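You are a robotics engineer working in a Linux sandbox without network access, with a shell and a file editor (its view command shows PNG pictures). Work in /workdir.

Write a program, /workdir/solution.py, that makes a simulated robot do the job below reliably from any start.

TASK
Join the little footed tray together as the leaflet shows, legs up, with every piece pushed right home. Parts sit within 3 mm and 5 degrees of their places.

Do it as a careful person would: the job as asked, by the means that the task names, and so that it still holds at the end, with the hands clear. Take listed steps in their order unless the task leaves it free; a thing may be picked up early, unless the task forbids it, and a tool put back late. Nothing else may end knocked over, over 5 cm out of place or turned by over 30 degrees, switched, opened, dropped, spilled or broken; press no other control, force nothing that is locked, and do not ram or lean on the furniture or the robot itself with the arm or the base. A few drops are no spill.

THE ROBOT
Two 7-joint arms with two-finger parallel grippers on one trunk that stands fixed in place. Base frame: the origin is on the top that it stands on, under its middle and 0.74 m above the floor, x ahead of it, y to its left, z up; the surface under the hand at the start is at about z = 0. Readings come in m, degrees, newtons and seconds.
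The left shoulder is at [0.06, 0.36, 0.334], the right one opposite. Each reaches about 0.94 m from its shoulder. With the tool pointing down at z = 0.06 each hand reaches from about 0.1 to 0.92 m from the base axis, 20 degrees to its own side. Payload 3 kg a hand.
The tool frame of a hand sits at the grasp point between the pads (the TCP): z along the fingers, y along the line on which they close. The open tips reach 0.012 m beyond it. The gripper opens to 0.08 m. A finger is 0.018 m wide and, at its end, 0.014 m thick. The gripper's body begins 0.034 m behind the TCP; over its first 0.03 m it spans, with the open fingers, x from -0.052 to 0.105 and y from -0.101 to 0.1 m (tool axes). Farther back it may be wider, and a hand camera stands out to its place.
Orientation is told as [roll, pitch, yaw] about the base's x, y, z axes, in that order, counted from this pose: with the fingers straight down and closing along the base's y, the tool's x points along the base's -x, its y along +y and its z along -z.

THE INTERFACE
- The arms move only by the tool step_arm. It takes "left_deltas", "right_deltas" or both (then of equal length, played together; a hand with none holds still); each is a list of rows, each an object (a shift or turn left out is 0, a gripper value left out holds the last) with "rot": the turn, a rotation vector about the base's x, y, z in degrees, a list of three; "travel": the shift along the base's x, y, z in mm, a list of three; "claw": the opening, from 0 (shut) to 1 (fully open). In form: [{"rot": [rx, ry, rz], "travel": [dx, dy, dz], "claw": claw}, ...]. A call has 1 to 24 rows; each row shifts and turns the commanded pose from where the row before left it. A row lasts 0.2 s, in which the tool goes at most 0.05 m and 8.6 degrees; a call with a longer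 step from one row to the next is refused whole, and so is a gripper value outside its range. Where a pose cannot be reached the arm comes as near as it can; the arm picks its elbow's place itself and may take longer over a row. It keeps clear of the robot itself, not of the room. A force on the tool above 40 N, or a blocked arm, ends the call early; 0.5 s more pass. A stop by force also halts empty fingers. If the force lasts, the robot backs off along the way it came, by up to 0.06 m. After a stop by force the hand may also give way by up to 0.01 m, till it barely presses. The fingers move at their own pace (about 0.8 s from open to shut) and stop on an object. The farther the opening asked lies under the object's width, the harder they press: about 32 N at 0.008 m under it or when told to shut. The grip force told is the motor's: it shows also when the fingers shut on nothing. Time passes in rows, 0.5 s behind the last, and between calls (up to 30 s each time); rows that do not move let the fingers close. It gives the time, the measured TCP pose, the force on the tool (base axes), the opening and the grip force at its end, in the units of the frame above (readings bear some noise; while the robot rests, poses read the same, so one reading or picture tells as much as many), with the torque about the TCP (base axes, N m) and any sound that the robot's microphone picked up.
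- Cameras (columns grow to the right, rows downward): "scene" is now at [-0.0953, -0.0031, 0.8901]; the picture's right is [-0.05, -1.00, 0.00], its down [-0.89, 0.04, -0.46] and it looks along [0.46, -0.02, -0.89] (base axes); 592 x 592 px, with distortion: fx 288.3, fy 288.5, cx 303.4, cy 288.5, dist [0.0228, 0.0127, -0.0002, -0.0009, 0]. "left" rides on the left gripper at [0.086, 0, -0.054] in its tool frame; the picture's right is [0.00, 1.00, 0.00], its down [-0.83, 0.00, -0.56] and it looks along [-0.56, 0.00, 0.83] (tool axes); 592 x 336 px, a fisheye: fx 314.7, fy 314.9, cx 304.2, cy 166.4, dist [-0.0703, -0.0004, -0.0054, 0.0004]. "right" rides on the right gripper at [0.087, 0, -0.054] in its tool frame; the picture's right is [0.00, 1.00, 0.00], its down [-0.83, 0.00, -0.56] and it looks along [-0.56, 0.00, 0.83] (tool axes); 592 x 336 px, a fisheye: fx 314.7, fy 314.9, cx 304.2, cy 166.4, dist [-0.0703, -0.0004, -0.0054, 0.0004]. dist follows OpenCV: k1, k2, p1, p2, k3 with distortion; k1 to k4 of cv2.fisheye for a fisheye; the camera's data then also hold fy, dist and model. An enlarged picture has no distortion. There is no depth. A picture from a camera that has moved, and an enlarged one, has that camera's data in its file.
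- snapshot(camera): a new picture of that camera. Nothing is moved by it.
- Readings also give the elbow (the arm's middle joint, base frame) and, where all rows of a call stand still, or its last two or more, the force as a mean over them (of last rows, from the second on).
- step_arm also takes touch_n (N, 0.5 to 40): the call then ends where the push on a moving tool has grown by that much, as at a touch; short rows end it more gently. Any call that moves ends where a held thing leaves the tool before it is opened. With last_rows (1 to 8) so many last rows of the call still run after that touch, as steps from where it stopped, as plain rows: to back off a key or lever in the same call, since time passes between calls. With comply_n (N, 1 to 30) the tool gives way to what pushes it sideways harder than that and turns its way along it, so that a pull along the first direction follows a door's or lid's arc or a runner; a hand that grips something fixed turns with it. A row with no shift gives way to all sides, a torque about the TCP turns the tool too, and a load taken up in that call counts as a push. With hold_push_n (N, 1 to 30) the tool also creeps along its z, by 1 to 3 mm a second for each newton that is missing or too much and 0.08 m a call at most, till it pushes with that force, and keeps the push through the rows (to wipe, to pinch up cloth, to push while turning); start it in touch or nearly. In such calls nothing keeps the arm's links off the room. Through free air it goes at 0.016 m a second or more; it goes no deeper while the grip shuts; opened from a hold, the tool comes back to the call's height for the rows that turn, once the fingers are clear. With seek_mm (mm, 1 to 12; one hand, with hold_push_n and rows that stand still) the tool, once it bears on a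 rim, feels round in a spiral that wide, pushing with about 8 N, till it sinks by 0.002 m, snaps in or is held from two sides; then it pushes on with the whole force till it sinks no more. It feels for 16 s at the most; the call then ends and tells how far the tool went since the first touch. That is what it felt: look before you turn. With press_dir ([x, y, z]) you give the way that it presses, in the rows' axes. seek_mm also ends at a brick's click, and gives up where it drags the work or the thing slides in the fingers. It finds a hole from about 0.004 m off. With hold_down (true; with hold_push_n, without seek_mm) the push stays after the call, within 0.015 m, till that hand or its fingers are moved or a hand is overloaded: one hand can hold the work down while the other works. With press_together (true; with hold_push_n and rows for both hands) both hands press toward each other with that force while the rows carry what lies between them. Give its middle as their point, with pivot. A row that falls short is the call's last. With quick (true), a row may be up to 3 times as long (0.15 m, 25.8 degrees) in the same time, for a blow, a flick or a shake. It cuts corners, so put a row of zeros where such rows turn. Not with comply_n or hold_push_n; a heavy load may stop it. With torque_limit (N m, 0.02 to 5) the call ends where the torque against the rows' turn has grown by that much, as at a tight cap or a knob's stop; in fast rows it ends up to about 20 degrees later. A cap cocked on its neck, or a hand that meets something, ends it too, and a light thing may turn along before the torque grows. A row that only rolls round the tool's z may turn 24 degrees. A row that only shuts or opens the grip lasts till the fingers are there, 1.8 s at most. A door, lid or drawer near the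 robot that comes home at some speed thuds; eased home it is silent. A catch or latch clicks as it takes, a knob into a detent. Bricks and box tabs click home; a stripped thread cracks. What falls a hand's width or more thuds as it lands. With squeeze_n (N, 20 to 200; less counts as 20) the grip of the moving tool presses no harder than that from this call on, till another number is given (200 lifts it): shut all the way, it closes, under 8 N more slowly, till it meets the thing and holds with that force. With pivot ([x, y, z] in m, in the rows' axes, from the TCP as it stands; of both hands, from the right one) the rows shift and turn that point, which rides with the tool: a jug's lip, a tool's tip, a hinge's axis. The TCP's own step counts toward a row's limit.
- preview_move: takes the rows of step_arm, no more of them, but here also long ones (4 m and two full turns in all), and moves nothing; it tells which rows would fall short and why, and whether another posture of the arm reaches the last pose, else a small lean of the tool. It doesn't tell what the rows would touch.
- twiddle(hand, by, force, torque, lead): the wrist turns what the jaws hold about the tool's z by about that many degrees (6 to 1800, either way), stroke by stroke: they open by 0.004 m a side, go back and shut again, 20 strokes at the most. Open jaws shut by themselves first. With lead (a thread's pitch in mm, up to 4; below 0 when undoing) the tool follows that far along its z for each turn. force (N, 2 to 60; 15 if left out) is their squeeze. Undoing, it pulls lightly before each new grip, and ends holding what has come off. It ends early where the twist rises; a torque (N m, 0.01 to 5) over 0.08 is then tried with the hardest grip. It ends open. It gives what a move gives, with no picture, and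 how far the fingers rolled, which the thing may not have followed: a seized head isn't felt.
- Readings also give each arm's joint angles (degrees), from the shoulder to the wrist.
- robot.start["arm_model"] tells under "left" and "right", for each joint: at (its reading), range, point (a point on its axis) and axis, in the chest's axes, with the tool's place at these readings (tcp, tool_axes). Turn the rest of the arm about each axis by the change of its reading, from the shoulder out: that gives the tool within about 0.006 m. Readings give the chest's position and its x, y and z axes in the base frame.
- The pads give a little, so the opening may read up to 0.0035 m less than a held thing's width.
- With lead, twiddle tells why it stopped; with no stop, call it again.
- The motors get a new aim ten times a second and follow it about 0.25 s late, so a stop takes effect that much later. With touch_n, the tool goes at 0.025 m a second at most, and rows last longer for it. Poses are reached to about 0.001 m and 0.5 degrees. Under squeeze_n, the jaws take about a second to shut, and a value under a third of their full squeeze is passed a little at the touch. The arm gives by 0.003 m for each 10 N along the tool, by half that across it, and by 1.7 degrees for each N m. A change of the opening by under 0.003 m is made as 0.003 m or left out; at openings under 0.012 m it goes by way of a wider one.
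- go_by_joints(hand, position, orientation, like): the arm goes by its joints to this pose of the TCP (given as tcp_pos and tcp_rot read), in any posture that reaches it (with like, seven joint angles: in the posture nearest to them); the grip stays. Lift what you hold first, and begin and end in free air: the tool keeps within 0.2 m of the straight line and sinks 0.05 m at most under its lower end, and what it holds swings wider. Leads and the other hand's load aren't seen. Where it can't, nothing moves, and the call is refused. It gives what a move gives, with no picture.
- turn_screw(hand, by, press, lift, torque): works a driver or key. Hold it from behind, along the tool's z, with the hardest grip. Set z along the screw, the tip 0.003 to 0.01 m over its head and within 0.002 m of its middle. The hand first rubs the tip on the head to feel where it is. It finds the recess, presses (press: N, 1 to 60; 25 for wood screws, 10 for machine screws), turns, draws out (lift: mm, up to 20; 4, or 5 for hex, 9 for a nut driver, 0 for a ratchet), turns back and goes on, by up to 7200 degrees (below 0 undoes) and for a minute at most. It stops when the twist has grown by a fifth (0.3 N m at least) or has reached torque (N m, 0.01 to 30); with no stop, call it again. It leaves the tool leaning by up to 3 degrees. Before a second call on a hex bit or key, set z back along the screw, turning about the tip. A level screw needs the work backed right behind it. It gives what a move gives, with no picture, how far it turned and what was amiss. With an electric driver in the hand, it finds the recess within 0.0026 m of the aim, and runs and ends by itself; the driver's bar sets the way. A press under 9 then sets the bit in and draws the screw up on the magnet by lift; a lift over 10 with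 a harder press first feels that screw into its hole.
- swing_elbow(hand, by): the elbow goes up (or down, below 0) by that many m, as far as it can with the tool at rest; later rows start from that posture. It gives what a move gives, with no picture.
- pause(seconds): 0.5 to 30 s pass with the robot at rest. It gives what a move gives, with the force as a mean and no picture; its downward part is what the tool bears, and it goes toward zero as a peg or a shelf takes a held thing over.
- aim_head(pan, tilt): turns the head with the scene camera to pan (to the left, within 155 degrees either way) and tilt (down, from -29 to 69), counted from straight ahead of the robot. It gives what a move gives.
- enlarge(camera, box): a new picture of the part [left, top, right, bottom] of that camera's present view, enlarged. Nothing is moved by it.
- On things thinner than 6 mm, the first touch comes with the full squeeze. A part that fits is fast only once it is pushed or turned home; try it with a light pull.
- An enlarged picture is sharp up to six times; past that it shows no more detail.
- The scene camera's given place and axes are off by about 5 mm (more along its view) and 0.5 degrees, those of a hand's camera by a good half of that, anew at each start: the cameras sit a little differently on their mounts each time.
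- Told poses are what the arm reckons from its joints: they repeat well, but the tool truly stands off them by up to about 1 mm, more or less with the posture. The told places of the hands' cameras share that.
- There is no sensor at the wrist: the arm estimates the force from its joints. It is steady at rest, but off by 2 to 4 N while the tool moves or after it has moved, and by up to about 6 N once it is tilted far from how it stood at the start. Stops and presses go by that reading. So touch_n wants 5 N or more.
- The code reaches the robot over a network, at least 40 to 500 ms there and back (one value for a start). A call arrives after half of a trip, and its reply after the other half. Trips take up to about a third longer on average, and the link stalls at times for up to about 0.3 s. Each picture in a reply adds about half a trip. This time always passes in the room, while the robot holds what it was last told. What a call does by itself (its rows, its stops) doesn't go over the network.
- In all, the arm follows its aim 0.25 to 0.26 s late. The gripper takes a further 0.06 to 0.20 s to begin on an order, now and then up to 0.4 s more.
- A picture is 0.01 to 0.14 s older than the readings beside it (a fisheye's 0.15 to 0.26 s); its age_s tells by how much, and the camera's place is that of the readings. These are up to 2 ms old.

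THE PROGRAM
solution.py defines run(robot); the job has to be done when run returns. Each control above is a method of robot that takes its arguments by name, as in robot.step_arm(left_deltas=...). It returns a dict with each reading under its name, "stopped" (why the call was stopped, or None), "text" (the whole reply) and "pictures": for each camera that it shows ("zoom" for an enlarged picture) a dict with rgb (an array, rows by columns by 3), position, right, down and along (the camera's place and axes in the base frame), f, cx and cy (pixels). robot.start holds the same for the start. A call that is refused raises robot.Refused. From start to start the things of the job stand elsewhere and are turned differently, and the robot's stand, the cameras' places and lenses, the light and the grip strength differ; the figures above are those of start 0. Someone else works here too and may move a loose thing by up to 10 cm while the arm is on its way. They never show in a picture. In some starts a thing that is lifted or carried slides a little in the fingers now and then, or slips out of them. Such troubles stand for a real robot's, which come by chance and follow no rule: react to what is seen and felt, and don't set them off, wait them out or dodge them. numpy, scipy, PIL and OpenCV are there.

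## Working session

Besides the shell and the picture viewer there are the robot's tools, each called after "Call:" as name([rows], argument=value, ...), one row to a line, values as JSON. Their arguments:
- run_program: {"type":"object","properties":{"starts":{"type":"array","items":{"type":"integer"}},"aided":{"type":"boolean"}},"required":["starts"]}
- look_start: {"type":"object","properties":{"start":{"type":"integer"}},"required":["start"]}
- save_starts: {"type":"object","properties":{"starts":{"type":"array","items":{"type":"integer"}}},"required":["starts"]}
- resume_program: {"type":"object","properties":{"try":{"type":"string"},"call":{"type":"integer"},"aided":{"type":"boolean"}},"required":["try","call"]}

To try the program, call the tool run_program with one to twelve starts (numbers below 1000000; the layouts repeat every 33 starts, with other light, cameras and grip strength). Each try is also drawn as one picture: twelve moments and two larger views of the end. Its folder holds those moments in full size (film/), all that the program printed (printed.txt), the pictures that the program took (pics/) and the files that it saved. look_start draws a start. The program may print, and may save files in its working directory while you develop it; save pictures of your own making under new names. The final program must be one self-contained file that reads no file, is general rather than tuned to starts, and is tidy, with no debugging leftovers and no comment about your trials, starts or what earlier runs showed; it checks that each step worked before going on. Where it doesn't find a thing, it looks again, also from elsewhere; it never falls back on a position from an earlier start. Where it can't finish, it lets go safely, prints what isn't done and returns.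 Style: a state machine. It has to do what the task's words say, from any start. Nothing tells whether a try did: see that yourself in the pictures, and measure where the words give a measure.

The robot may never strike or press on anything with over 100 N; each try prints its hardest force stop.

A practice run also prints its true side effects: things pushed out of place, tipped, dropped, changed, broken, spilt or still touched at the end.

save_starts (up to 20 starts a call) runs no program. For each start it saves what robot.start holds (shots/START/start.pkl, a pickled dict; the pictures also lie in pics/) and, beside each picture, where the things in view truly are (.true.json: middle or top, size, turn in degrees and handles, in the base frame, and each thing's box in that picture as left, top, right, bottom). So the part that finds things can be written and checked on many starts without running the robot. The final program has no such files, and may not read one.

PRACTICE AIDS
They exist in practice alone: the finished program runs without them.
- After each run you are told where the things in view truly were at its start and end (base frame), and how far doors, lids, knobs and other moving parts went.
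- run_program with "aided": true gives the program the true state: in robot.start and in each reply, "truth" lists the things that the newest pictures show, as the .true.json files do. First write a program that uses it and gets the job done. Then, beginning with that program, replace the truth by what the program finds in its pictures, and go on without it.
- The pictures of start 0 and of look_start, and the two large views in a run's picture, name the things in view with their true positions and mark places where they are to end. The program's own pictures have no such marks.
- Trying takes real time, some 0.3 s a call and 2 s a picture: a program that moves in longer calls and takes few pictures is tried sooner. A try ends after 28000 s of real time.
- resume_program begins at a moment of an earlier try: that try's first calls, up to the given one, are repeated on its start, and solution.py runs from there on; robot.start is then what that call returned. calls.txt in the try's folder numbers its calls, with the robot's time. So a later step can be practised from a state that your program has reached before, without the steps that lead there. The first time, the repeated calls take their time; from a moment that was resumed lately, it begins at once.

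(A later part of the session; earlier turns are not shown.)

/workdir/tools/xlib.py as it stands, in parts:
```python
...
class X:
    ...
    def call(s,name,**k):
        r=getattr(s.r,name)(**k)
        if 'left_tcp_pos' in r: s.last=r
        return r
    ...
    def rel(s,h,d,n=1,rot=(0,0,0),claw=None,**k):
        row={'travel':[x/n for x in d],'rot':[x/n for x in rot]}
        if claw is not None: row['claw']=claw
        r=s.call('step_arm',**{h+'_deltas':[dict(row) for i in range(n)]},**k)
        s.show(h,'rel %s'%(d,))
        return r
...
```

```bash
cd /workdir && cat src/z_dev.py tools/ed.py tools/dv.py tools/sh.py
```

```text
# ======== development hooks (not part of the final program) ========
import pickle, time, traceback, builtins
np.set_printoptions(precision=1, suppress=True, linewidth=200)
LOG = dict(pics=[], events=[])
DEV = {}
def _d(T):
    return '%s %s' % (T[:3, 3].round(1), Rotation.from_matrix(T[:3, :3]).as_euler('xyz', degrees=True).round(1))
def _world(A):
    b = A.bench
    return [(t.name, t.pose.copy(), getattr(t, 'place', None), getattr(t, 'lost', False), t.shape is LOADED_BOARD) for t in [b.panel, b.leaflet] + b.boards + b.pieces if t]
def _wrap(obj, name, after):
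    f = getattr(obj, name)
    def g(*a, **k):
        r = f(*a, **k); after(r, *a, **k); return r
    setattr(obj, name, g)
def _hooks(A):
    rig = A.rig; G = globals(); n = [0]
    def pic(p, camera, box=None):
        LOG['pics'].append(dict(camera=camera, box=box, picture=p, state=DEV.get('state'), world=_world(A), mounts=[a.mount_error.copy() for a in rig.arms] + [rig.scene_error.copy()],
            arms=[(a.pose, a.gap, a.elbow, a.held and A.bench.pieces.index(a.held), a.grip) for a in rig.arms], truth=DEV.get('truth')))
        print('   pic', len(LOG['pics']) - 1, camera)
    _wrap(rig, 'picture', pic)
    def call(r, control, **k):
        n[0] += 1
        if r.get('truth'): DEV['truth'] = r['truth']
        if 'clock' in r: DEV['clock'] = r['clock']
        if control == 'step_arm':
            a = rig.arms['right_deltas' in k]
            known = ('clock', 'left_', 'right_', 'chest', 'head')
            extra = [l for l in r['text'].split('\n') if l and not l.startswith(known) and 'joints allow a turn' not in l]
            if 'touch_n' in k or extra or DEV.get('state') in ('insert', 'grasp'):
                print('    %s %s F%s gap %.1f j%s %s' % (a.side[0], _d(a.pose @ TOOL_DOWN), np.array(r[a.side + '_force']), a.gap, np.array(r[a.side + '_joint angles'])[:3].round().astype(int), ' | '.join(extra)[:170]))
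            if DEV.get('state') == 'insert' and a.held: print('      off', difference(A.bench.panel.pose @ A.seat.goal, a.held.pose).round(2).tolist(), 'view', round(heading(a.pose[:3, :3] @ HAND_CAMERA_AXIS)))
            for l in extra:
                if 'leant' in l or 'heard' in l: DEV['notes'].append('%.0f %s' % (r['clock'], l))
        if control == 'go_by_joints': print('    straighten', k['hand'], r[k['hand'] + '_joint angles'], r['stopped'])
    _wrap(rig, 'call', call)
    for a in rig.arms:
        _wrap(a, 'reaches', lambda r, stops, a=a: r or print('   unreachable', a.side, [a.polar(s).round() for s in stops], a.strain(stops).round(2)))
    tr = G['track']
    def track(views, things, scenery, doubt, frame=None):
        t = things[0]; f = shift(*t.middle) if frame is None else frame; p = t.pose
        q = tr(views, things, scenery, doubt, frame)
        if not DEV.get('hunting'): print('   track', t.name, len(things), 'q %.2f' % q, difference(np.eye(4), inverse(f) @ t.pose @ inverse(p) @ f), 'sd', doubt[0])
        return q
    G['track'] = track
    hu = G['hunt']
    def hunt(views, thing, *a, **k):
        DEV['hunting'] = 1; t0 = time.time(); q = hu(views, thing, *a, **k); DEV['hunting'] = 0
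        print('   hunt', thing.name, 'q %.2f' % q, _d(thing.pose @ lengthwise(thing)), '%.1fs' % (time.time() - t0)); return q
    G['hunt'] = hunt
    _wrap(A, 'calibrate', lambda r, *a: print('   mounts', [np.round(m, 2).tolist() for m in [x.mount_error for x in rig.arms] + [rig.scene_error]]))
    def mis(r, piece):
        if np.abs(r[1]).max() < 15: print('   misfit', piece.name, 'xy %.1f z %.1f..%.1f' % (np.linalg.norm(r[1][:, :2], axis=1).max(), r[1][:, 2].min(), r[1][:, 2].max()))
    _wrap(Bench, 'misfit', lambda r, b, piece: mis(r, piece))
    _wrap(A, 'insert', lambda r: print('   height left %.1f' % A.height_left()))
    for name in STATES:
        def mk(name, f):
            def g(*a):
                DEV['state'] = name; j = A.job
                print('[%s] t=%.0f cpu=%.0f' % (name, DEV.get('clock', 0), time.process_time() - DEV['t0']), ('%s %s cost %.2f open %d place %s' % (j.arm.side, j.piece.name, j.grasp.cost, j.grasp.opening, j.place)) if name == 'approach' else '')
                if DEV.get('stop') and DEV['stop'](A, name): return None
                return f(*a)
            return g
        if hasattr(A, name): setattr(A, name, mk(name, getattr(A, name)))
STATES = 'survey calibrate sweep press withdraw step_aside drag search choose approach grasp carry line_up insert release hand_over set_down recover inspect finish find_tray nudge'.split()
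def run(robot):
    DEV.clear(); DEV['notes'] = []; DEV['t0'] = time.process_time(); LOG['pics'].clear()
    out = open('log.txt', 'w'); tail = []
    def pr(*a, **k):
        s = ' '.join(str(x) for x in a); out.write(s + '\n'); out.flush()
        if s.startswith(('Setback', 'Not', 'The tray', 'Traceback')): tail.append(s)
    globals()['print'] = pr
    globals()['MAX_SETBACKS'] = globals().get('_MAX', 6)
    A = Assembler(robot); _hooks(A); globals().get('_setup', lambda A: 0)(A)
    try:
        A.run()
    except Exception:
        pr(traceback.format_exc())
    LOG['world'] = _world(A); LOG['start'] = dict(robot.start)
    pickle.dump(LOG, open('log.pkl', 'wb'))
    builtins.print('\n'.join([t[:90] if t[0] == 'S' else t for t in tail[:4] + tail[4:][-2:]] + DEV['notes'][:3]))
def edit(p):
    global s,path
    path='/workdir/src/'+p; s=open(path).read()
def rep(a,b,n=1):
    global s
    assert s.count(a)==n,(s.count(a),a); s=s.replace(a,b); open(path,'w').write(s)
def between(a,b,new):
    global s
    i=s.index(a); j=s.index(b,i); s=s[:i]+new+s[j:]; open(path,'w').write(s)
# offline helpers: load the program's pieces and draw fits
import glob,pickle,sys,json,time
sys.path.insert(0,'/workdir/tools')
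from mont import mont
exec(compile(''.join(open(f).read() for f in sorted(glob.glob('/workdir/src/[a-y]_*.py'))),'main','exec'))
np.set_printoptions(precision=2,suppress=True,linewidth=160)
def draw(view,things,scenery=(),scale=1):
    im=np.clip(view.image[...,:3],0,255).astype(np.uint8).copy()
    if scale!=1: im=cv2.resize(im,None,fx=scale,fy=scale,interpolation=cv2.INTER_CUBIC)
    for e in visible_edges([view],list(things),list(scenery)):
        e.scan(3); m=e.likelihoods(np.zeros(len(e.points)),1.1).max(1)
        for u,k in zip(e.pixels,m):
            u=(u+.5)*scale-.5
            cv2.circle(im,(int(u[0]*16),int(u[1]*16)),16,(0,255,0) if k>.4 else (255,255,0) if k>.15 else (0,120,255),-1,cv2.LINE_AA,4)
    return im
def desc(T):
    return '%s rpy %s'%(T[:3,3].round(1),Rotation.from_matrix(T[:3,:3]).as_euler('xyz',degrees=True).round(2))
def ld(f): return pickle.load(open(f,'rb'))
def pic(f): return list(ld(f)['pictures'].values())[0]
def tool_of(s,h): return pose(np.array(s[h+'_tcp_pos'])*1000,Rotation.from_euler('xyz',s[h+'_tcp_rot'],degrees=True).as_matrix())@TOOL_DOWN
KINDS={k.name:k for k in LEAFLET_ORDER}
class FakeRobot:
    class Refused(Exception): pass
    def __init__(s,start): s.start=start if "pictures" in start else dict(start,pictures=ld("/workdir/shots/0/start.pkl")["pictures"])
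_logs={}
def log_of(run):
    f=(glob.glob('/workdir/runs/%s/log.pkl'%run) or glob.glob('/workdir/runs/%s*/log.pkl'%run))[0]
    if f not in _logs: _logs[f]=ld(f)
    return _logs[f]
def bench_of(world):
    b=Bench()
    for name,T,place,lost,loaded in world:
        if name=='panel': b.panel=Thing(name,PANEL,T.copy())
        elif name=='leaflet': b.leaflet=Thing(name,LEAFLET,T.copy())
        elif name=='board': b.boards.append(Thing(name,LOADED_BOARD if loaded else BOARD,T.copy()))
        else:
            p=Piece(KINDS[name],T.copy()); p.place=place; p.lost=lost; b.pieces.append(p)
    return b
def restore(run,i,wi=None,A=None):
    """Assembler and view as they were at picture i (world and mounts as at picture wi)"""
    L=log_of(run); e=L['pics'][i]; w=L['pics'][i if wi is None else wi]
    if A is None:
        A=Assembler(FakeRobot(L['start'])); A.bench=bench_of(w['world'])
        for m,x in zip([a.mount_error for a in A.rig.arms]+[A.rig.scene_error],w['mounts']): m[:]=x
    for a,(T,gap,el,held,grip) in zip(A.rig.arms,e['arms']):
        a.pose=a.aim=T; a.gap=gap; a.elbow=el; a.held=A.bench.pieces[held] if grip is not None and held is not None else None; a.grip=grip
    A.rig.picture=lambda *a:e["picture"]; A.rig.call=lambda *a,**k:None
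    v=A.rig.scene_view() if e['camera']=='scene' else A.rig.hand_view(A.rig.arms[e["camera"]=="right"])
    return A,v
def show(run,ids,after=0,cols=2,scale=1,out='/workdir/view/a.png',dots=True):
    ims=[]
    for i in ids:
        A,v=restore(run,i,min(i+after,len(log_of(run)['pics'])-1)); ims.append(draw(v,A.bench.things() if dots and A.bench.things() else [TABLE],scale=scale))
    mont(out,ims,cols,1)
exec(open('/workdir/tools/dv.py').read())
# sh.py run after cols scale ids...   (after<0: no dots)
show(sys.argv[1],[int(x) for x in sys.argv[5:]],max(int(sys.argv[2]),0),int(sys.argv[3]),float(sys.argv[4]),dots=int(sys.argv[2])>=0)
```

```bash
cd /workdir && ls runs | tail -30; sed -n 205,290p runs/022_start24/log.txt | cut -c1-260
```

```text
015_start0
016_start1
016_start2
016_start3
016_start4
017_start4
018_start1
019_start1
019_start2
019_start3
019_start4
020_start1
020_start10
020_start14
020_start15
020_start20
020_start24
020_start5
020_start6
021_start24
022_start11
022_start12
022_start14
022_start15
022_start21
022_start23
022_start24
022_start7
022_start8
022_start9
   track short apron 1 q 0.71 [-0.2 -0.1  0.   0.   0.   0. ] sd 0.8
   track short apron 1 q 0.71 [-0.3 -0.1  0.2  0.2  0.2  0. ] sd 3.0
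   misfit short apron xy 0.3 z -0.0..0.1
Joined a short apron.
[choose] t=262 cpu=23 
[approach] t=273 cpu=23 left short apron cost 0.25 open 28 place 0
   pic 32 left
   track short apron 1 q 0.83 [-0.1 -0.5 -0.1 -0.   0.  -0.1] sd 0.8
   track short apron 1 q 0.83 [-0.1 -0.6 -0.2 -0.1  0.  -0.1] sd 5.0
[grasp] t=280 cpu=23 
    l [391.5 589.9 155.6] [  0.4 -15.  -98.1] F[ 1.1  0.5 -1.6] gap 27.7 j[-27  -1 -11] 
    l [386.6 556.7  34.1] [  0.5 -15.  -98.1] F[1.1 0.2 0.1] gap 27.7 j[-29  17  -2] 
    l [386.6 556.7  34.1] [  0.4 -15.  -98.1] F[1.2 0.2 0.2] gap 7.9 j[-29  17  -2] 
    l [387.5 556.7  54.1] [  0.4 -15.  -98.1] F[ 0.6 -0.4 -1. ] gap 7.9 j[-28  14  -4] 
[carry] t=290 cpu=23 
[line_up] t=295 cpu=23 
   pic 33 left
   track panel 4 q 0.70 [ 0.6  0.3  0.  -0.1  0.  -0.1] sd 0.8
   track panel 4 q 0.70 [ 0.6  0.3 -0.  -0.1 -0.  -0.1] sd 5.0
   pic 34 scene
   track short apron 1 q 0.74 [-0.   0.1 -0.5 -0.  -0.1  0. ] sd 0.5
   track short apron 1 q 0.76 [ 0.8  0.2 -1.4 -0.1  0.2  0. ] sd 5.0
[insert] t=296 cpu=23 
    l [243.4 124.4 153.9] [  0.2 -14.6  -3.3] F[ 1.5  0.9 -2.3] gap 7.9 j[  6 -53  79] 
      off [-0.21, -0.41, 116.01, 0.27, 0.23, -0.09] view -3
    l [243.9 124.3  57.8] [  0.2 -14.7  -3.3] F[ 0.5 -0.8 -0.8] gap 7.9 j[-22 -46 114] 
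      off [0.33, -0.52, 19.95, 0.27, 0.13, -0.09] view -3
    l [243.4 125.   48.7] [  0.2 -14.6  -3.2] F[0.8 0.2 0.2] gap 7.9 j[-24 -47 116] 
      off [-0.21, 0.23, 10.81, 0.27, 0.23, 0.01] view -3
    l [243.4 125.1  48.7] [  0.2 -14.6  -3.3] F[ 0.9  0.  -0.2] gap 7.9 j[-24 -47 116] 
      off [-0.21, 0.29, 10.81, 0.27, 0.23, -0.09] view -3
    l [243.4 124.7  37.9] [  0.1 -15.   -3.2] F[ 0.  -0.1  7.3] gap 7.9 j[-26 -49 119] 
      off [-0.03, -0.14, 0.16, 0.16, -0.16, -0.02] view -3
   height left 0.2
[press] t=308 cpu=23 
[release] t=309 cpu=23 
    l [234.7 124.7  70.8] [  0.2 -14.8  -3.2] F[-0.6  0.3 -0.2] gap 22.1 j[-18 -41 110] 
   pic 35 left
   track panel 5 q 0.75 [-0.4 -0.3  0.4 -0.1  0.1  0. ] sd 0.8
   track panel 5 q 0.75 [-0.6 -0.3  0.6 -0.1  0.2  0. ] sd 5.0
   pic 36 scene
   track short apron 1 q 0.74 [ 0.  -0.   0.2 -0.   0.   0. ] sd 0.8
   track short apron 1 q 0.78 [ 2.7 -0.1  2.1 -0.5 -0.7  0. ] sd 3.0
   misfit short apron xy 0.0 z 0.2..0.2
Joined a short apron.
[choose] t=316 cpu=24 
    l [383.6 270.3 246.9] [ 3.3 -9.1 17.8] F[-0.3  0.2 -1.5] gap 79.9 j[-44 -73  66] left hand out of reach, approached as far as the arm can: row 9 (row 9: the arm would meet the robot's body; short by 0.01 m and 1.0 degrees) | the left upper arm leant o
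Setback: step_arm was refused: row 1 steps farther than a row can; nothing moved.
[recover] t=320 cpu=24 
    l [376.4 265.4 296.6] [ 3.4 -9.2 17.7] F[-0.3 -0.3 -2.2] gap 79.9 j[-43 -76  58] 
[search] t=323 cpu=24 
    straighten left [-58.7, -23.4, 0.6, 130.0, 0.2, 73.4, -0.4] None
   unreachable right [array([518.,  81., 313.,   0.,   0., -51.])] [0.1]
   pic 37 right
   pic 38 right
   track panel 5 q 0.70 [0.2 0.2 0.2 0.  0.  0.2] sd 0.8
   track panel 5 q 0.70 [0.2 0.2 0.2 0.  0.  0.2] sd 5.0
   track board 4 q 0.75 [ 0.  -0.  -0.2  0.   0.   0. ] sd 0.8
   track board 4 q 0.75 [-0.  -0.  -0.2  0.   0.   0. ] sd 5.0
   track board 4 q 0.76 [ 0.  -0.4  0.3  0.1  0.  -0. ] sd 0.8
   track board 4 q 0.76 [ 0.  -0.4  0.3  0.1  0.  -0. ] sd 5.0
   track long apron 1 q 0.64 [ 0.1  0.  -0.   0.1 -0.   0. ] sd 0.8
   track long apron 1 q 0.64 [ 0.1  0.2 -0.   1.   0.1  0.2] sd 3.0
   misfit long apron xy 0.2 z -0.1..-0.0
   track short apron 1 q 0.62 [-0.4 -0.1 -0.   0.   0.  -0. ] sd 0.8
   track short apron 1 q 0.64 [-0.8  0.1 -0.2  1.3  0.5 -0.1] sd 3.0
   misfit short apron xy 0.5 z -0.0..0.0
   track leg 1 q 0.70 [-0.3  0.  -0.  -0.  -0.   0. ] sd 0.8
   track leg 1 q 0.70 [-0.4  0.  -0.1 -0.6 -0.1  0.1] sd 3.0
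   track long apron 1 q 0.71 [ 0.5  0.   0.1 -0.  -0.   0. ] sd 0.8
   track long apron 1 q 0.71 [ 0.5 -0.   0.1 -0.1 -0.2  0.1] sd 3.0
   misfit long apron xy 0.5 z 0.1..0.2
   track short apron 1 q 0.70 [-0.5 -0.1  0.1 -0.   0.  -0.1] sd 0.8
   track short apron 1 q 0.71 [-0.5  0.1  0.1  0.8  0.1 -0.2] sd 3.0
   misfit short apron xy 0.5 z 0.0..0.1
   track leg 1 q 0.70 [ 0.1 -0.1  0.2 -0.   0.  -0. ] sd 0.8
   track leg 1 q 0.70 [ 0.2 -0.1  0.2 -0.3 -0.  -0.2] sd 3.0
   track stretcher 1 q 0.82 [ 0.2  0.  -0.1 -0.   0.   0. ] sd 0.8
   track stretcher 1 q 0.82 [ 0.2 -0.  -0.1 -0.8  0.1  0. ] sd 3.0
   track foot runner 1 q 0.80 [-0.2  0.1 -0.1 -0.   0.   0. ] sd 0.8
   track foot runner 1 q 0.80 [-0.4  0.1 -0.  -0.7  0.1  0.1] sd 3.0
[choose] t=342 cpu=26 
[approach] t=354 cpu=26 right leg cost 0.00 open 36 place 1
   pic 39 right
   track leg 1 q 0.80 [-0.   0.3  0.3  0.  -0.1  0. ] sd 0.8
   track leg 1 q 0.80 [-0.   0.3  0.3  0.  -0.1  0.2] sd 5.0
```

```bash
cd /workdir && grep -n -E "^\[|Setback|hunt|Joined" runs/022_start8/log.txt | sed -n 20,110p | cut -c1-200
```

```text
100:[approach] t=131 cpu=19 right long apron cost 0.00 open 28 place 1
104:[grasp] t=137 cpu=20 
109:[carry] t=147 cpu=20 
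110:[line_up] t=152 cpu=20 
117:[insert] t=153 cpu=20 
129:[press] t=163 cpu=20 
130:[release] t=165 cpu=20 
139:Joined a long apron.
140:[choose] t=171 cpu=20 
141:[approach] t=171 cpu=20 right short apron cost 0.00 open 28 place 0
145:[grasp] t=177 cpu=20 
150:[carry] t=187 cpu=20 
151:[line_up] t=191 cpu=21 
158:[insert] t=192 cpu=21 
170:[withdraw] t=202 cpu=21 
172:[carry] t=203 cpu=21 
173:[line_up] t=205 cpu=21 
180:[insert] t=206 cpu=21 
192:[withdraw] t=216 cpu=21 
194:[carry] t=218 cpu=21 
195:[line_up] t=220 cpu=21 
202:[insert] t=221 cpu=22 
214:[withdraw] t=231 cpu=22 
216:[carry] t=232 cpu=22 
217:[line_up] t=234 cpu=22 
224:[insert] t=235 cpu=22 
236:[press] t=246 cpu=22 
237:[release] t=247 cpu=22 
246:Joined a short apron.
247:[choose] t=254 cpu=23 
248:[approach] t=263 cpu=23 left short apron cost 0.00 open 28 place 1
252:[grasp] t=269 cpu=23 
257:[carry] t=280 cpu=23 
259:Setback: the left arm was stopped: stopped in row 2 (left hand): the held thing left the tool; the commanded pose is now the measured one.
260:[recover] t=281 cpu=23 
262:[search] t=283 cpu=23 
277:   hunt leg q 0.22 [656.9 229.4  28.7] [163.8  -3.1  83.5] 2.6s
285:   hunt short apron q 0.42 [657.1 217.6  36.3] [-176.3   -0.2  -94.4] 2.7s
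287:[choose] t=297 cpu=31 
288:[sweep] t=297 cpu=31 
290:   hunt short apron q 0.64 [645.9 213.   41.1] [-0.7  3.4 82.6] 1.3s
291:[search] t=311 cpu=32 
304:   hunt leg q 0.00 [540.5 125.5  69.6] [105.  -89.9 -19.1] 3.0s
307:   hunt leg q 0.18 [656.1 223.2  27.7] [ 14.7   1.7 -90.8] 2.6s
315:   hunt short apron q 0.43 [658.9 217.7  36.6] [176.1  -0.4 -94.6] 2.8s
317:[choose] t=329 cpu=43 
318:[sweep] t=329 cpu=43 
320:   hunt short apron q 0.74 [651.5 215.2  34.6] [-0.   0.6 85. ] 1.4s
321:[search] t=346 cpu=44 
336:   hunt leg q 0.18 [656.8 210.   26.7] [159.4   3.9  82.7] 2.7s
344:   hunt short apron q 0.41 [659.4 217.6  36.3] [174.3  -0.1 -94.6] 2.6s
346:[choose] t=364 cpu=52 
347:[sweep] t=364 cpu=52 
350:   hunt short apron q 0.58 [660.7 218.7  23.8] [-102.5   12.   -81.8] 1.4s
351:[search] t=380 cpu=53 
376:   hunt short apron q 0.42 [657.3 217.7  36.2] [176.8   0.3  85.7] 2.8s
378:[choose] t=398 cpu=58 
379:[sweep] t=398 cpu=58 
381:   hunt short apron q 0.00 [657.9 217.   81.7] [ 0.2 -0.  85.5] 1.3s
383:   hunt short apron q 0.53 [407.8 622.9  44.5] [ 27.4  -1.7 -96.1] 1.2s
384:[search] t=411 cpu=61 
392:   hunt short apron q 0.16 [412.1 689.7  21. ] [  23.    -0.9 -162.6] 2.7s
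394:[choose] t=429 cpu=64 
395:[sweep] t=429 cpu=64 
397:   hunt short apron q 0.00 [657.9 217.   81.7] [ 0.2 -0.  85.5] 1.3s
399:   hunt short apron q 0.44 [404.2 618.   40.1] [ 20.8 -14.3 -96.8] 1.2s
401:   hunt short apron q 0.39 [ 549.  -128.6   41.1] [174.5   5.6  -4.5] 1.2s
403:   hunt short apron q 0.00 [657.9 217.   81.7] [ 0.2 -0.  85.5] 1.1s
405:   hunt short apron q 0.26 [ 507.2 -332.2   52.7] [-123.5    7.6   85.9] 1.2s
407:   hunt short apron q 0.27 [ 419.7 -386.6   47.2] [-123.6   -5.2   77.2] 1.2s
408:[search] t=439 cpu=72 
427:   hunt short apron q 0.41 [657.  217.2  36.2] [-175.9    0.3  -94.3] 2.8s
429:[choose] t=465 cpu=77 
430:[sweep] t=465 cpu=77 
431:[search] t=465 cpu=77 
462:   hunt short apron q 0.46 [657.8 218.2  36.2] [-178.1   -0.   -94.1] 2.8s
464:[choose] t=482 cpu=84 
465:[approach] t=482 cpu=84 left short apron cost 0.00 open 28 place None
469:   hunt short apron q 0.46 [658.2 213.4  36.1] [-4.7 -5.6 86. ] 1.3s
470:Setback: the short apron is not where it was.
471:[recover] t=495 cpu=85 
473:[search] t=499 cpu=85 
491:   hunt leg q 0.00 [555.6 325.6  69.6] [126.3 -89.9 -40.7] 2.7s
499:[choose] t=523 cpu=91 
500:[approach] t=535 cpu=91 left short apron cost 0.15 open 28 place 1
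504:[grasp] t=542 cpu=91 
509:[carry] t=551 cpu=91 
510:[line_up] t=556 cpu=91 
514:   hunt  q 0.47 [551.2 -65.3  26.4] [ -0.1  -0.1 175.8] 1.8s
518:[insert] t=558 cpu=94 
530:[withdraw] t=570 cpu=94 
```

```bash
cd /workdir && ls runs/022_start24 && awk 'NR>=150 && NR<=215' runs/022_start24/calls.txt | cut -c1-150; cat tools/xlib.py | head -60; sed -n 251p runs/022_start24/log.txt
```

```text
calls.txt
film
film.png
log.pkl
log.txt
pics
printed.txt
solution.py
150 278.4 s step_arm
151 279.6 s pause
152 279.8 s enlarge
153 281.3 s step_arm
154 287.0 s step_arm
155 288.3 s step_arm
156 289.7 s step_arm
157 289.9 s preview_move
158 295.0 s step_arm
159 296.2 s pause
160 296.4 s enlarge
161 296.8 s enlarge
162 298.3 s step_arm
163 302.9 s step_arm
164 304.5 s step_arm
165 305.4 s step_arm
166 307.5 s step_arm
167 308.9 s step_arm
168 310.0 s step_arm
169 311.3 s step_arm
170 313.4 s step_arm
171 314.8 s step_arm
172 316.0 s pause
173 316.2 s enlarge
174 316.6 s enlarge
175 320.1 s step_arm
176 322.9 s step_arm
177 326.8 s step_arm
178 328.8 s go_by_joints
179 329.0 s preview_move
180 329.2 s preview_move
181 334.8 s step_arm
182 336.5 s step_arm
183 337.7 s pause
184 337.8 s enlarge
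185 338.1 s preview_move
186 341.2 s step_arm
187 342.4 s pause
188 342.5 s enlarge
189 350.3 s step_arm
190 354.0 s step_arm
191 354.2 s preview_move
192 359.7 s step_arm
193 360.6 s step_arm
194 361.7 s pause
195 361.9 s enlarge
196 363.4 s step_arm
197 366.9 s step_arm
198 368.3 s step_arm
199 369.8 s step_arm
200 370.0 s preview_move
201 372.9 s step_arm
202 374.1 s pause
203 374.2 s enlarge
204 374.7 s enlarge
205 376.2 s step_arm
206 378.0 s step_arm
207 379.6 s step_arm
208 380.5 s step_arm
209 382.6 s step_arm
210 384.1 s step_arm
211 385.1 s step_arm
212 386.4 s step_arm
213 388.5 s step_arm
214 390.0 s step_arm
215 391.1 s pause
import numpy as np, cv2, pickle, json
from scipy.spatial.transform import Rotation as Rot
R0=np.diag([-1.,1,-1])
def RR(rpy): return Rot.from_euler('xyz',rpy,degrees=True).as_matrix()@R0
class X:
    def __init__(s,robot):
        s.r=robot; s.last=robot.start; s.n=0
    def pose(s,h): return np.array(s.last[h+'_tcp_pos']),RR(s.last[h+'_tcp_rot'])
    def call(s,name,**k):
        r=getattr(s.r,name)(**k)
        if 'left_tcp_pos' in r: s.last=r
        return r
    def rows(s,h,p,R,v=40,w=8,claw=None):
        p0,R0_=s.pose(h)
        d=(np.array(p)-p0)*1000; rv=np.degrees(Rot.from_matrix(R@R0_.T).as_rotvec())
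        n=int(max(1,np.ceil(np.linalg.norm(d)/v),np.ceil(np.linalg.norm(rv)/w)))
        row={'travel':list(d/n),'rot':list(rv/n)}
        if claw is not None: row['claw']=claw
        return [dict(row) for i in range(n)]
    def go(s,h,p,rpy,v=40,w=8,claw=None,**k):
        R=RR(rpy) if np.shape(rpy)==(3,) else rpy
        rows=s.rows(h,p,R,v,w,claw)
        for i in range(0,len(rows),24):
            r=s.call('step_arm',**{h+'_deltas':rows[i:i+24]},**k)
            if r['stopped']: break
        s.show(h,'go')
        return r
    def rel(s,h,d,n=1,rot=(0,0,0),claw=None,**k):
        row={'travel':[x/n for x in d],'rot':[x/n for x in rot]}
        if claw is not None: row['claw']=claw
        r=s.call('step_arm',**{h+'_deltas':[dict(row) for i in range(n)]},**k)
        s.show(h,'rel %s'%(d,))
        return r
    def show(s,h,tag=''):
        r=s.last
        known=('clock','left_t','right_t','left_f','right_f','left_g','right_g','left_j','right_j','left_e','right_e','chest','head','left joints','right joints')
        extra=[l for l in r['text'].split('\n') if not l.startswith(known)]
        print(tag,h[0],'t',r['clock'],r[h+'_tcp_pos'],r[h+'_tcp_rot'],'F',r[h+'_force'],'T',r[h+'_torque'],'gap',r[h+'_finger_gap'],r[h+'_grip_force'],r['stopped'] or '',extra or '')
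    def keep(s,name,r):
        pickle.dump({k:v for k,v in r.items()},open(name+'.pkl','wb'))
    def snap(s,cam,name=None):
        r=s.r.snapshot(camera=cam)
        if name: s.keep(name,dict(r,state={k:v for k,v in s.last.items() if k!='pictures'}))
        return r
    def zoom(s,cam,box,name=None):
        r=s.r.enlarge(camera=cam,box=box)
        if name: s.keep(name,dict(r,state={k:v for k,v in s.last.items() if k!='pictures'}))
        return r
def proj(cam,P):
    P=np.atleast_2d(P)-np.array(cam['position'])
    x,y,z=P@np.array(cam['right']),P@np.array(cam['down']),P@np.array(cam['along'])
    if cam.get('model')=='fisheye':
        r=np.hypot(x,y); th=np.arctan2(r,z); k=cam['dist']
        td=th*(1+k[0]*th**2+k[1]*th**4+k[2]*th**6+k[3]*th**8)
        a,b=td*x/np.maximum(r,1e-9),td*y/np.maximum(r,1e-9)
    elif cam.get('model')=='radial':
        a,b=x/z,y/z; k1,k2,p1,p2,k3=cam['dist']; r2=a*a+b*b; g=1+k1*r2+k2*r2**2+k3*r2**3
        a,b=a*g+2*p1*a*b+p2*(r2+2*a*a),b*g+p1*(r2+2*b*b)+2*p2*a*b
    else: a,b=x/z,y/z
    return np.c_[cam['f']*a+cam['cx'],cam.get('fy',cam['f'])*b+cam['cy']]
    l [383.6 270.3 246.9] [ 3.3 -9.1 17.8] F[-0.3  0.2 -1.5] gap 79.9 j[-44 -73  66] left hand out of reach, approached as far as the arm can: row 9 (row 9: the arm would meet the robot's body; short by 0.01 m and 1.0 degrees) | the left upper arm leant o
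```

```bash
cd /workdir && cat > t18.py <<'EOF'
import re,glob,numpy as np
rows=[]
for f in sorted(glob.glob('runs/02[0-9]*/log.txt')):
    mx={}
    for l in open(f):
        m=re.match(r'    ([lr]) \[(.*?)\] \[(.*?)\] F\[.*?\] gap \S+ j\[(.*?)\]',l)
        if m:
            p=np.array(m[2].split(),float); j=np.array(m[4].split(),float); s=m[1]
            r=np.hypot(p[0]-60,p[1]-(360 if s=='l' else -360))
            sw=abs(np.sin(np.radians(j[1]))*np.sin(np.radians(j[2])))
            if sw>mx.get(s,(0,))[0]: mx[s]=(round(sw,2),p.round().tolist(),round(r),j.tolist())
            rows.append((r,sw,*j))
    print(f[5:-8],mx)
rows=np.array(rows)
for lo in range(250,900,50):
    k=(rows[:,0]>=lo)&(rows[:,0]<lo+50)
    if k.any(): print(lo,k.sum(),np.percentile(rows[k,1],[50,90,100]).round(2),'j1',rows[k,2].min(),rows[k,2].max(),'j2',rows[k,3].min(),'j3',np.abs(rows[k,4]).max())
EOF
python t18.py
```

```text
020_start1 {'r': (np.float64(0.5), [675.0, -14.0, 80.0], 706, [-1.0, 55.0, 38.0]), 'l': (np.float64(0.49), [705.0, 124.0, 107.0], 687, [-12.0, 49.0, 40.0])}
020_start10 {'r': (np.float64(0.49), [703.0, -66.0, 169.0], 707, [-10.0, 46.0, 43.0]), 'l': (np.float64(0.46), [618.0, 14.0, 36.0], 656, [0.0, 52.0, 36.0])}
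020_start14 {'l': (np.float64(0.35), [558.0, 138.0, 58.0], 546, [-16.0, 35.0, 37.0])}
020_start15 {'r': (np.float64(0.31), [497.0, -76.0, 107.0], 521, [-14.0, 26.0, 45.0]), 'l': (np.float64(0.54), [650.0, 121.0, 202.0], 636, [-28.0, 39.0, 59.0])}
020_start20 {'r': (np.float64(0.4), [608.0, -352.0, 52.0], 548, [43.0, 38.0, -40.0]), 'l': (np.float64(0.39), [608.0, 37.0, 126.0], 636, [-5.0, 38.0, 39.0])}
020_start24 {'r': (np.float64(0.19), [201.0, 216.0, 35.0], 593, [58.0, 38.0, 18.0]), 'l': (np.float64(0.07), [330.0, 556.0, 206.0], 333, [-51.0, -20.0, 11.0])}
020_start5 {'r': (np.float64(0.52), [615.0, -64.0, 127.0], 629, [-17.0, 43.0, 50.0]), 'l': (np.float64(0.26), [614.0, 79.0, 118.0], 621, [0.0, 33.0, 28.0])}
020_start6 {'r': (np.float64(0.55), [502.0, 44.0, 136.0], 598, [-11.0, 41.0, 57.0]), 'l': (np.float64(0.43), [593.0, 46.0, 126.0], 619, [-10.0, 38.0, 44.0])}
022_start11 {'r': (np.float64(0.26), [440.0, 288.0, 27.0], 751, [47.0, 59.0, 18.0]), 'l': (np.float64(0.44), [341.0, -196.0, 34.0], 623, [28.0, 48.0, 36.0])}
022_start12 {'l': (np.float64(0.27), [426.0, -232.0, 40.0], 696, [41.0, 50.0, 21.0]), 'r': (np.float64(0.3), [541.0, 51.0, 57.0], 632, [15.0, 42.0, 27.0])}
022_start14 {'l': (np.float64(0.5), [369.0, -236.0, 53.0], 671, [29.0, 53.0, 39.0]), 'r': (np.float64(0.35), [625.0, 81.0, 48.0], 717, [19.0, 55.0, 25.0])}
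022_start15 {'r': (np.float64(0.31), [642.0, 4.0, 56.0], 687, [12.0, 49.0, 24.0]), 'l': (np.float64(0.43), [498.0, -83.0, 83.0], 623, [35.0, 59.0, 30.0])}
022_start21 {'l': (np.float64(0.61), [210.0, -224.0, 166.0], 603, [7.0, 43.0, 63.0]), 'r': (np.float64(0.12), [517.0, 106.0, 151.0], 653, [60.0, 31.0, -13.0])}
022_start23 {'l': (np.float64(0.45), [318.0, -207.0, 32.0], 623, [30.0, 49.0, 37.0])}
022_start24 {'r': (np.float64(0.68), [302.0, 328.0, 70.0], 729, [37.0, 65.0, 49.0]), 'l': (np.float64(0.87), [384.0, 270.0, 247.0], 336, [-44.0, -73.0, 66.0])}
022_start7 {'l': (np.float64(0.34), [602.0, -66.0, 56.0], 689, [16.0, 50.0, 26.0]), 'r': (np.float64(0.41), [444.0, 226.0, 23.0], 701, [33.0, 57.0, 29.0])}
022_start8 {'l': (np.float64(0.37), [450.0, -34.0, 47.0], 555, [6.0, 38.0, 37.0]), 'r': (np.float64(0.39), [432.0, 231.0, 43.0], 698, [34.0, 54.0, 29.0])}
022_start9 {'l': (np.float64(0.21), [664.0, 332.0, 32.0], 605, [-17.0, 40.0, 19.0]), 'r': (np.float64(0.26), [581.0, -61.0, 107.0], 601, [1.0, 32.0, 30.0])}
250 27 [0.2  0.66 0.78] j1 -46.0 13.0 j2 -53.0 j3 119.0
300 44 [0.07 0.27 0.87] j1 -100.0 72.0 j2 -76.0 j3 133.0
350 62 [0.03 0.11 0.27] j1 -74.0 74.0 j2 -17.0 j3 69.0
400 173 [0.05 0.23 0.28] j1 -56.0 34.0 j2 -18.0 j3 123.0
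450 264 [0.09 0.24 0.34] j1 -75.0 42.0 j2 -1.0 j3 79.0
500 447 [0.15 0.26 0.4 ] j1 -44.0 63.0 j2 -5.0 j3 61.0
550 434 [0.17 0.35 0.55] j1 -35.0 62.0 j2 11.0 j3 61.0
600 365 [0.22 0.42 0.61] j1 -32.0 52.0 j2 23.0 j3 63.0
650 208 [0.28 0.45 0.56] j1 -14.0 60.0 j2 19.0 j3 46.0
700 105 [0.33 0.5  0.68] j1 -17.0 54.0 j2 34.0 j3 53.0
750 11 [0.26 0.42 0.42] j1 -5.0 47.0 j2 50.0 j3 30.0
```

```bash
cd /workdir && cat > exp.py <<'EOF'
def run(robot):
    x=X(robot); h='left'
    def j(t): print(t,x.last['clock'],x.last['left_joint angles'],x.last['left_elbow'],x.last['left_tcp_pos'],x.last['left_tcp_rot'],x.last['stopped'],[l for l in x.last['text'].split('\n') if 'elbow' in l and not l.startswith(('left_','right_'))])
    x.call('pause',seconds=.5); j('start')
    x.call('swing_elbow',hand=h,by=0.3); j('up')
    x.call('swing_elbow',hand=h,by=0.1); j('up')
    x.rel(h,(0,0,-90),n=8); j('down')
    x.call('swing_elbow',hand=h,by=0.3); j('up')
    x.rel(h,(0,0,120),n=8); j('rise')
EOF
cat tools/xlib.py exp.py > solution.py
```

```text
(no output)
```

Call:
resume_program(try="022_start24", call=158)

```text
start 24: the program ran to its end; ended at 305 s after 6 calls; force stops 0; side effects: sb short1 is still touched; picture: runs/023_start24/film.png
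truly, at the start (base frame, m): footed tray panel middle [0.271, 0.226, 0.01], turned 87.0 degrees; square leg middle [0.268, 0.03, 0.07], turned 91.0 degrees; square leg middle [0.261, 0.45, 0.07], turned 82.0 degrees; square leg middle [0.273, -0.17, 0.07], turned 91.0 degrees; square leg middle [0.288, 0.648, 0.07], turned 82.0 degrees; long apron middle [0.324, -0.069, 0.028], turned 91.0 degrees; short apron middle [0.381, -0.068, 0.028], turned 91.0 degrees; long stretcher middle [0.214, -0.072, 0.022], turned 91.0 degrees; foot runner middle [0.156, -0.193, 0.017], turned -97.0 degrees; long apron middle [0.327, 0.542, 0.028], turned 82.0 degrees; short apron middle [0.384, 0.534, 0.028], turned 82.0 degrees; long stretcher middle [0.218, 0.557, 0.022], turned 82.0 degrees; foot runner middle [0.154, 0.582, 0.023], turned 94.0 degrees; second footed tray board middle [0.273, 0.549, 0.009], turned 82.0 degrees; first footed tray board middle [0.269, -0.07, 0.009], turned 91.0 degrees
truly, at the end (base frame, m): footed tray panel middle [0.272, 0.226, 0.01], turned 87.0 degrees; square leg middle [0.268, 0.03, 0.07], turned 91.0 degrees; square leg middle [0.261, 0.45, 0.07], turned 82.0 degrees; square leg middle [0.273, -0.17, 0.07], turned 91.0 degrees; square leg middle [0.288, 0.648, 0.07], turned 82.0 degrees; long apron middle [0.202, 0.23, 0.032], turned 87.0 degrees; short apron middle [0.277, 0.329, 0.032], turned 177.0 degrees; long stretcher middle [0.214, -0.072, 0.022], turned 91.0 degrees; foot runner middle [0.156, -0.193, 0.017], turned -97.0 degrees; long apron middle [0.342, 0.222, 0.032], turned -93.0 degrees; short apron middle [0.267, 0.123, 0.179], turned 177.0 degrees; long stretcher middle [0.218, 0.557, 0.022], turned 82.0 degrees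; foot runner middle [0.154, 0.582, 0.023], turned 94.0 degrees; first footed tray board middle [0.269, -0.07, 0.009], turned 91.0 degrees
start 296.2 [5.8, -53.4, 78.9, 173.7, 70.3, 40.3, 12.9] [-0.1909, 0.3041, 0.5351] [0.243, 0.1245, 0.1539] [0.2, -14.9, -3.3] None []
up 297.1 [5.8, -53.4, 78.9, 173.7, 70.3, 40.3, 12.9] [-0.1909, 0.3041, 0.5351] [0.243, 0.1245, 0.1539] [0.2, -14.9, -3.3] None []
up 298.1 [5.8, -53.4, 78.9, 173.7, 70.3, 40.3, 12.9] [-0.1909, 0.3041, 0.5351] [0.243, 0.1245, 0.1539] [0.2, -14.9, -3.3] None []
rel (0, 0, -90) l t 300.4 [0.2434, 0.1243, 0.0648] [0.1, -14.9, -3.3] F [0.8, -0.3, -1.6] T [-0.01, -0.14, -0.1] gap 0.0079 42.8  
down 300.4 [-20.8, -44.2, 111.6, 166.0, 98.6, 25.9, -5.6] [-0.139, 0.2021, 0.539] [0.2434, 0.1243, 0.0648] [0.1, -14.9, -3.3] None []
up 302.1 [-55.6, -18.6, 137.9, 163.4, 96.9, -2.3, -16.2] [0.0159, 0.1978, 0.6141] [0.2436, 0.1248, 0.0645] [0.2, -14.9, -3.3] None []
rel (0, 0, 120) l t 304.5 [0.2434, 0.1246, 0.1849] [0.2, -14.8, -3.3] F [-0.6, 0.1, -1.5] T [-0.02, -0.26, -0.08] gap 0.0079 42.9  
rise 304.5 [8.4, -62.5, 72.5, 173.7, 65.4, 50.1, 14.0] [-0.2169, 0.321, 0.5021] [0.2434, 0.1246, 0.1849] [0.2, -14.8, -3.3] None []
```

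```bash
cd /workdir && grep -n -B6 -A8 "fell short" runs/022_start8/log.txt runs/022_start15/log.txt | cut -c1-230; sed -n 257,290p runs/022_start8/log.txt | cut -c1-200
```

```text
runs/022_start8/log.txt-615-[grasp] t=643 cpu=100 
runs/022_start8/log.txt-616-    r [542.2 125.8 175.3] [-0.1 -0.3 85.8] F[-1.5  0.3 -1.1] gap 36.2 j[19 38 31] 
runs/022_start8/log.txt-617-    r [541.5 126.6 104.7] [-0.1 -0.3 85.8] F[-1.6  0.   0.6] gap 36.2 j[21 44 28] 
runs/022_start8/log.txt-618-    r [541.4 126.6 104.8] [-0.1 -0.3 85.8] F[-1.7  0.1  0.6] gap 16.0 j[21 44 28] 
runs/022_start8/log.txt-619-    r [542.  125.8 124.5] [-0.2 -0.3 85.8] F[-2.2  0.3 -1.4] gap 16.0 j[21 42 29] 
runs/022_start8/log.txt-620-[carry] t=651 cpu=100 
runs/022_start8/log.txt:621:Setback: the right arm fell short.
runs/022_start8/log.txt-622-[recover] t=655 cpu=100 
runs/022_start8/log.txt-623-[step_aside] t=655 cpu=100 
runs/022_start8/log.txt-624-    r [657.8  -2.  200.7] [-0.3 -0.4 85.8] F[-1.3  0.2 -1.5] gap 15.0 j[ 7 37 30] 
runs/022_start8/log.txt-625-   pic 82 scene
runs/022_start8/log.txt-626-   track panel 5 q 0.79 [-0.  -0.6  0.6  0.   0.   0.1] sd 0.8
runs/022_start8/log.txt-627-   track panel 5 q 0.79 [-0.1 -0.6  0.8  0.   0.   0.1] sd 5.0
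runs/022_start8/log.txt-628-[carry] t=659 cpu=101 
runs/022_start8/log.txt-629-[line_up] t=662 cpu=101 
[carry] t=280 cpu=23 
    l [658.1 218.9  86. ] [ -0.2  -0.1 -94.5] F[-0.3  1.5 -1.3] gap 0.0 j[-13  36  26] stopped in row 2 (left hand): the held thing left the tool; the commanded pose is now the measured one
Setback: the left arm was stopped: stopped in row 2 (left hand): the held thing left the tool; the commanded pose is now the measured one.
[recover] t=281 cpu=23 
    l [658.5 219.3 136.1] [ -0.1  -0.1 -94.5] F[-0.5  0.5 -3.3] gap 0.0 j[-15  30  29] 
[search] t=283 cpu=23 
   pic 34 left
   pic 35 left
   pic 36 left
   track panel 4 q 0.62 [-0.7  0.4 -0.1  0.   0.1 -0.1] sd 0.8
   track panel 4 q 0.62 [-0.8  0.4 -0.1  0.   0.1 -0.1] sd 5.0
   track board 4 q 0.62 [-0.6  0.  -0.2  0.   0.1 -0. ] sd 0.8
   track board 4 q 0.62 [-0.6  0.  -0.2  0.1  0.1 -0. ] sd 5.0
   track long apron 1 q 0.66 [-0.1 -0.   0.1  0.   0.   0. ] sd 0.8
   track long apron 1 q 0.66 [-0.1  0.4  0.2  2.2  0.1 -0. ] sd 3.0
   misfit long apron xy 0.2 z 0.0..0.1
   track leg 1 q 0.60 [ 0.3 -0.   0.3  0.  -0.   0. ] sd 0.8
   track leg 1 q 0.60 [ 0.4 -0.1  0.3  0.6 -0.1  0. ] sd 3.0
   track leg 1 q 0.55 [ 0.1 -0.  -0.  -0.  -0.   0. ] sd 0.8
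   track leg 1 q 0.57 [ 0.1 -0.1 -0.  -0.4 -0.   0.1] sd 3.0
   hunt leg q 0.22 [656.9 229.4  28.7] [163.8  -3.1  83.5] 2.6s
   track stretcher 1 q 0.67 [ 0.   0.1 -0.2 -0.   0.  -0. ] sd 0.8
   track stretcher 1 q 0.67 [ 0.   0.1 -0.2 -0.6  0.  -0. ] sd 3.0
   track short apron 1 q 0.59 [-0.6 -0.1 -0.1  0.   0.  -0. ] sd 0.8
   track short apron 1 q 0.62 [-1.   0.2  0.5 -0.5  1.  -0.6] sd 3.0
   misfit short apron xy 0.6 z -0.1..-0.1
   track foot runner 1 q 0.70 [ 0.1 -0.7  0.2  0.  -0.  -0. ] sd 0.8
   track foot runner 1 q 0.71 [ 0.2 -0.8  0.2  0.5 -0.  -0. ] sd 3.0
   hunt short apron q 0.42 [657.1 217.6  36.3] [-176.3   -0.2  -94.4] 2.7s
   track short apron 1 q 0.26 [ 0.1  0.3 -0.6 -0.   0.  -0. ] sd 0.8
[choose] t=297 cpu=31 
[sweep] t=297 cpu=31 
   pic 37 scene
   hunt short apron q 0.64 [645.9 213.   41.1] [-0.7  3.4 82.6] 1.3s
```

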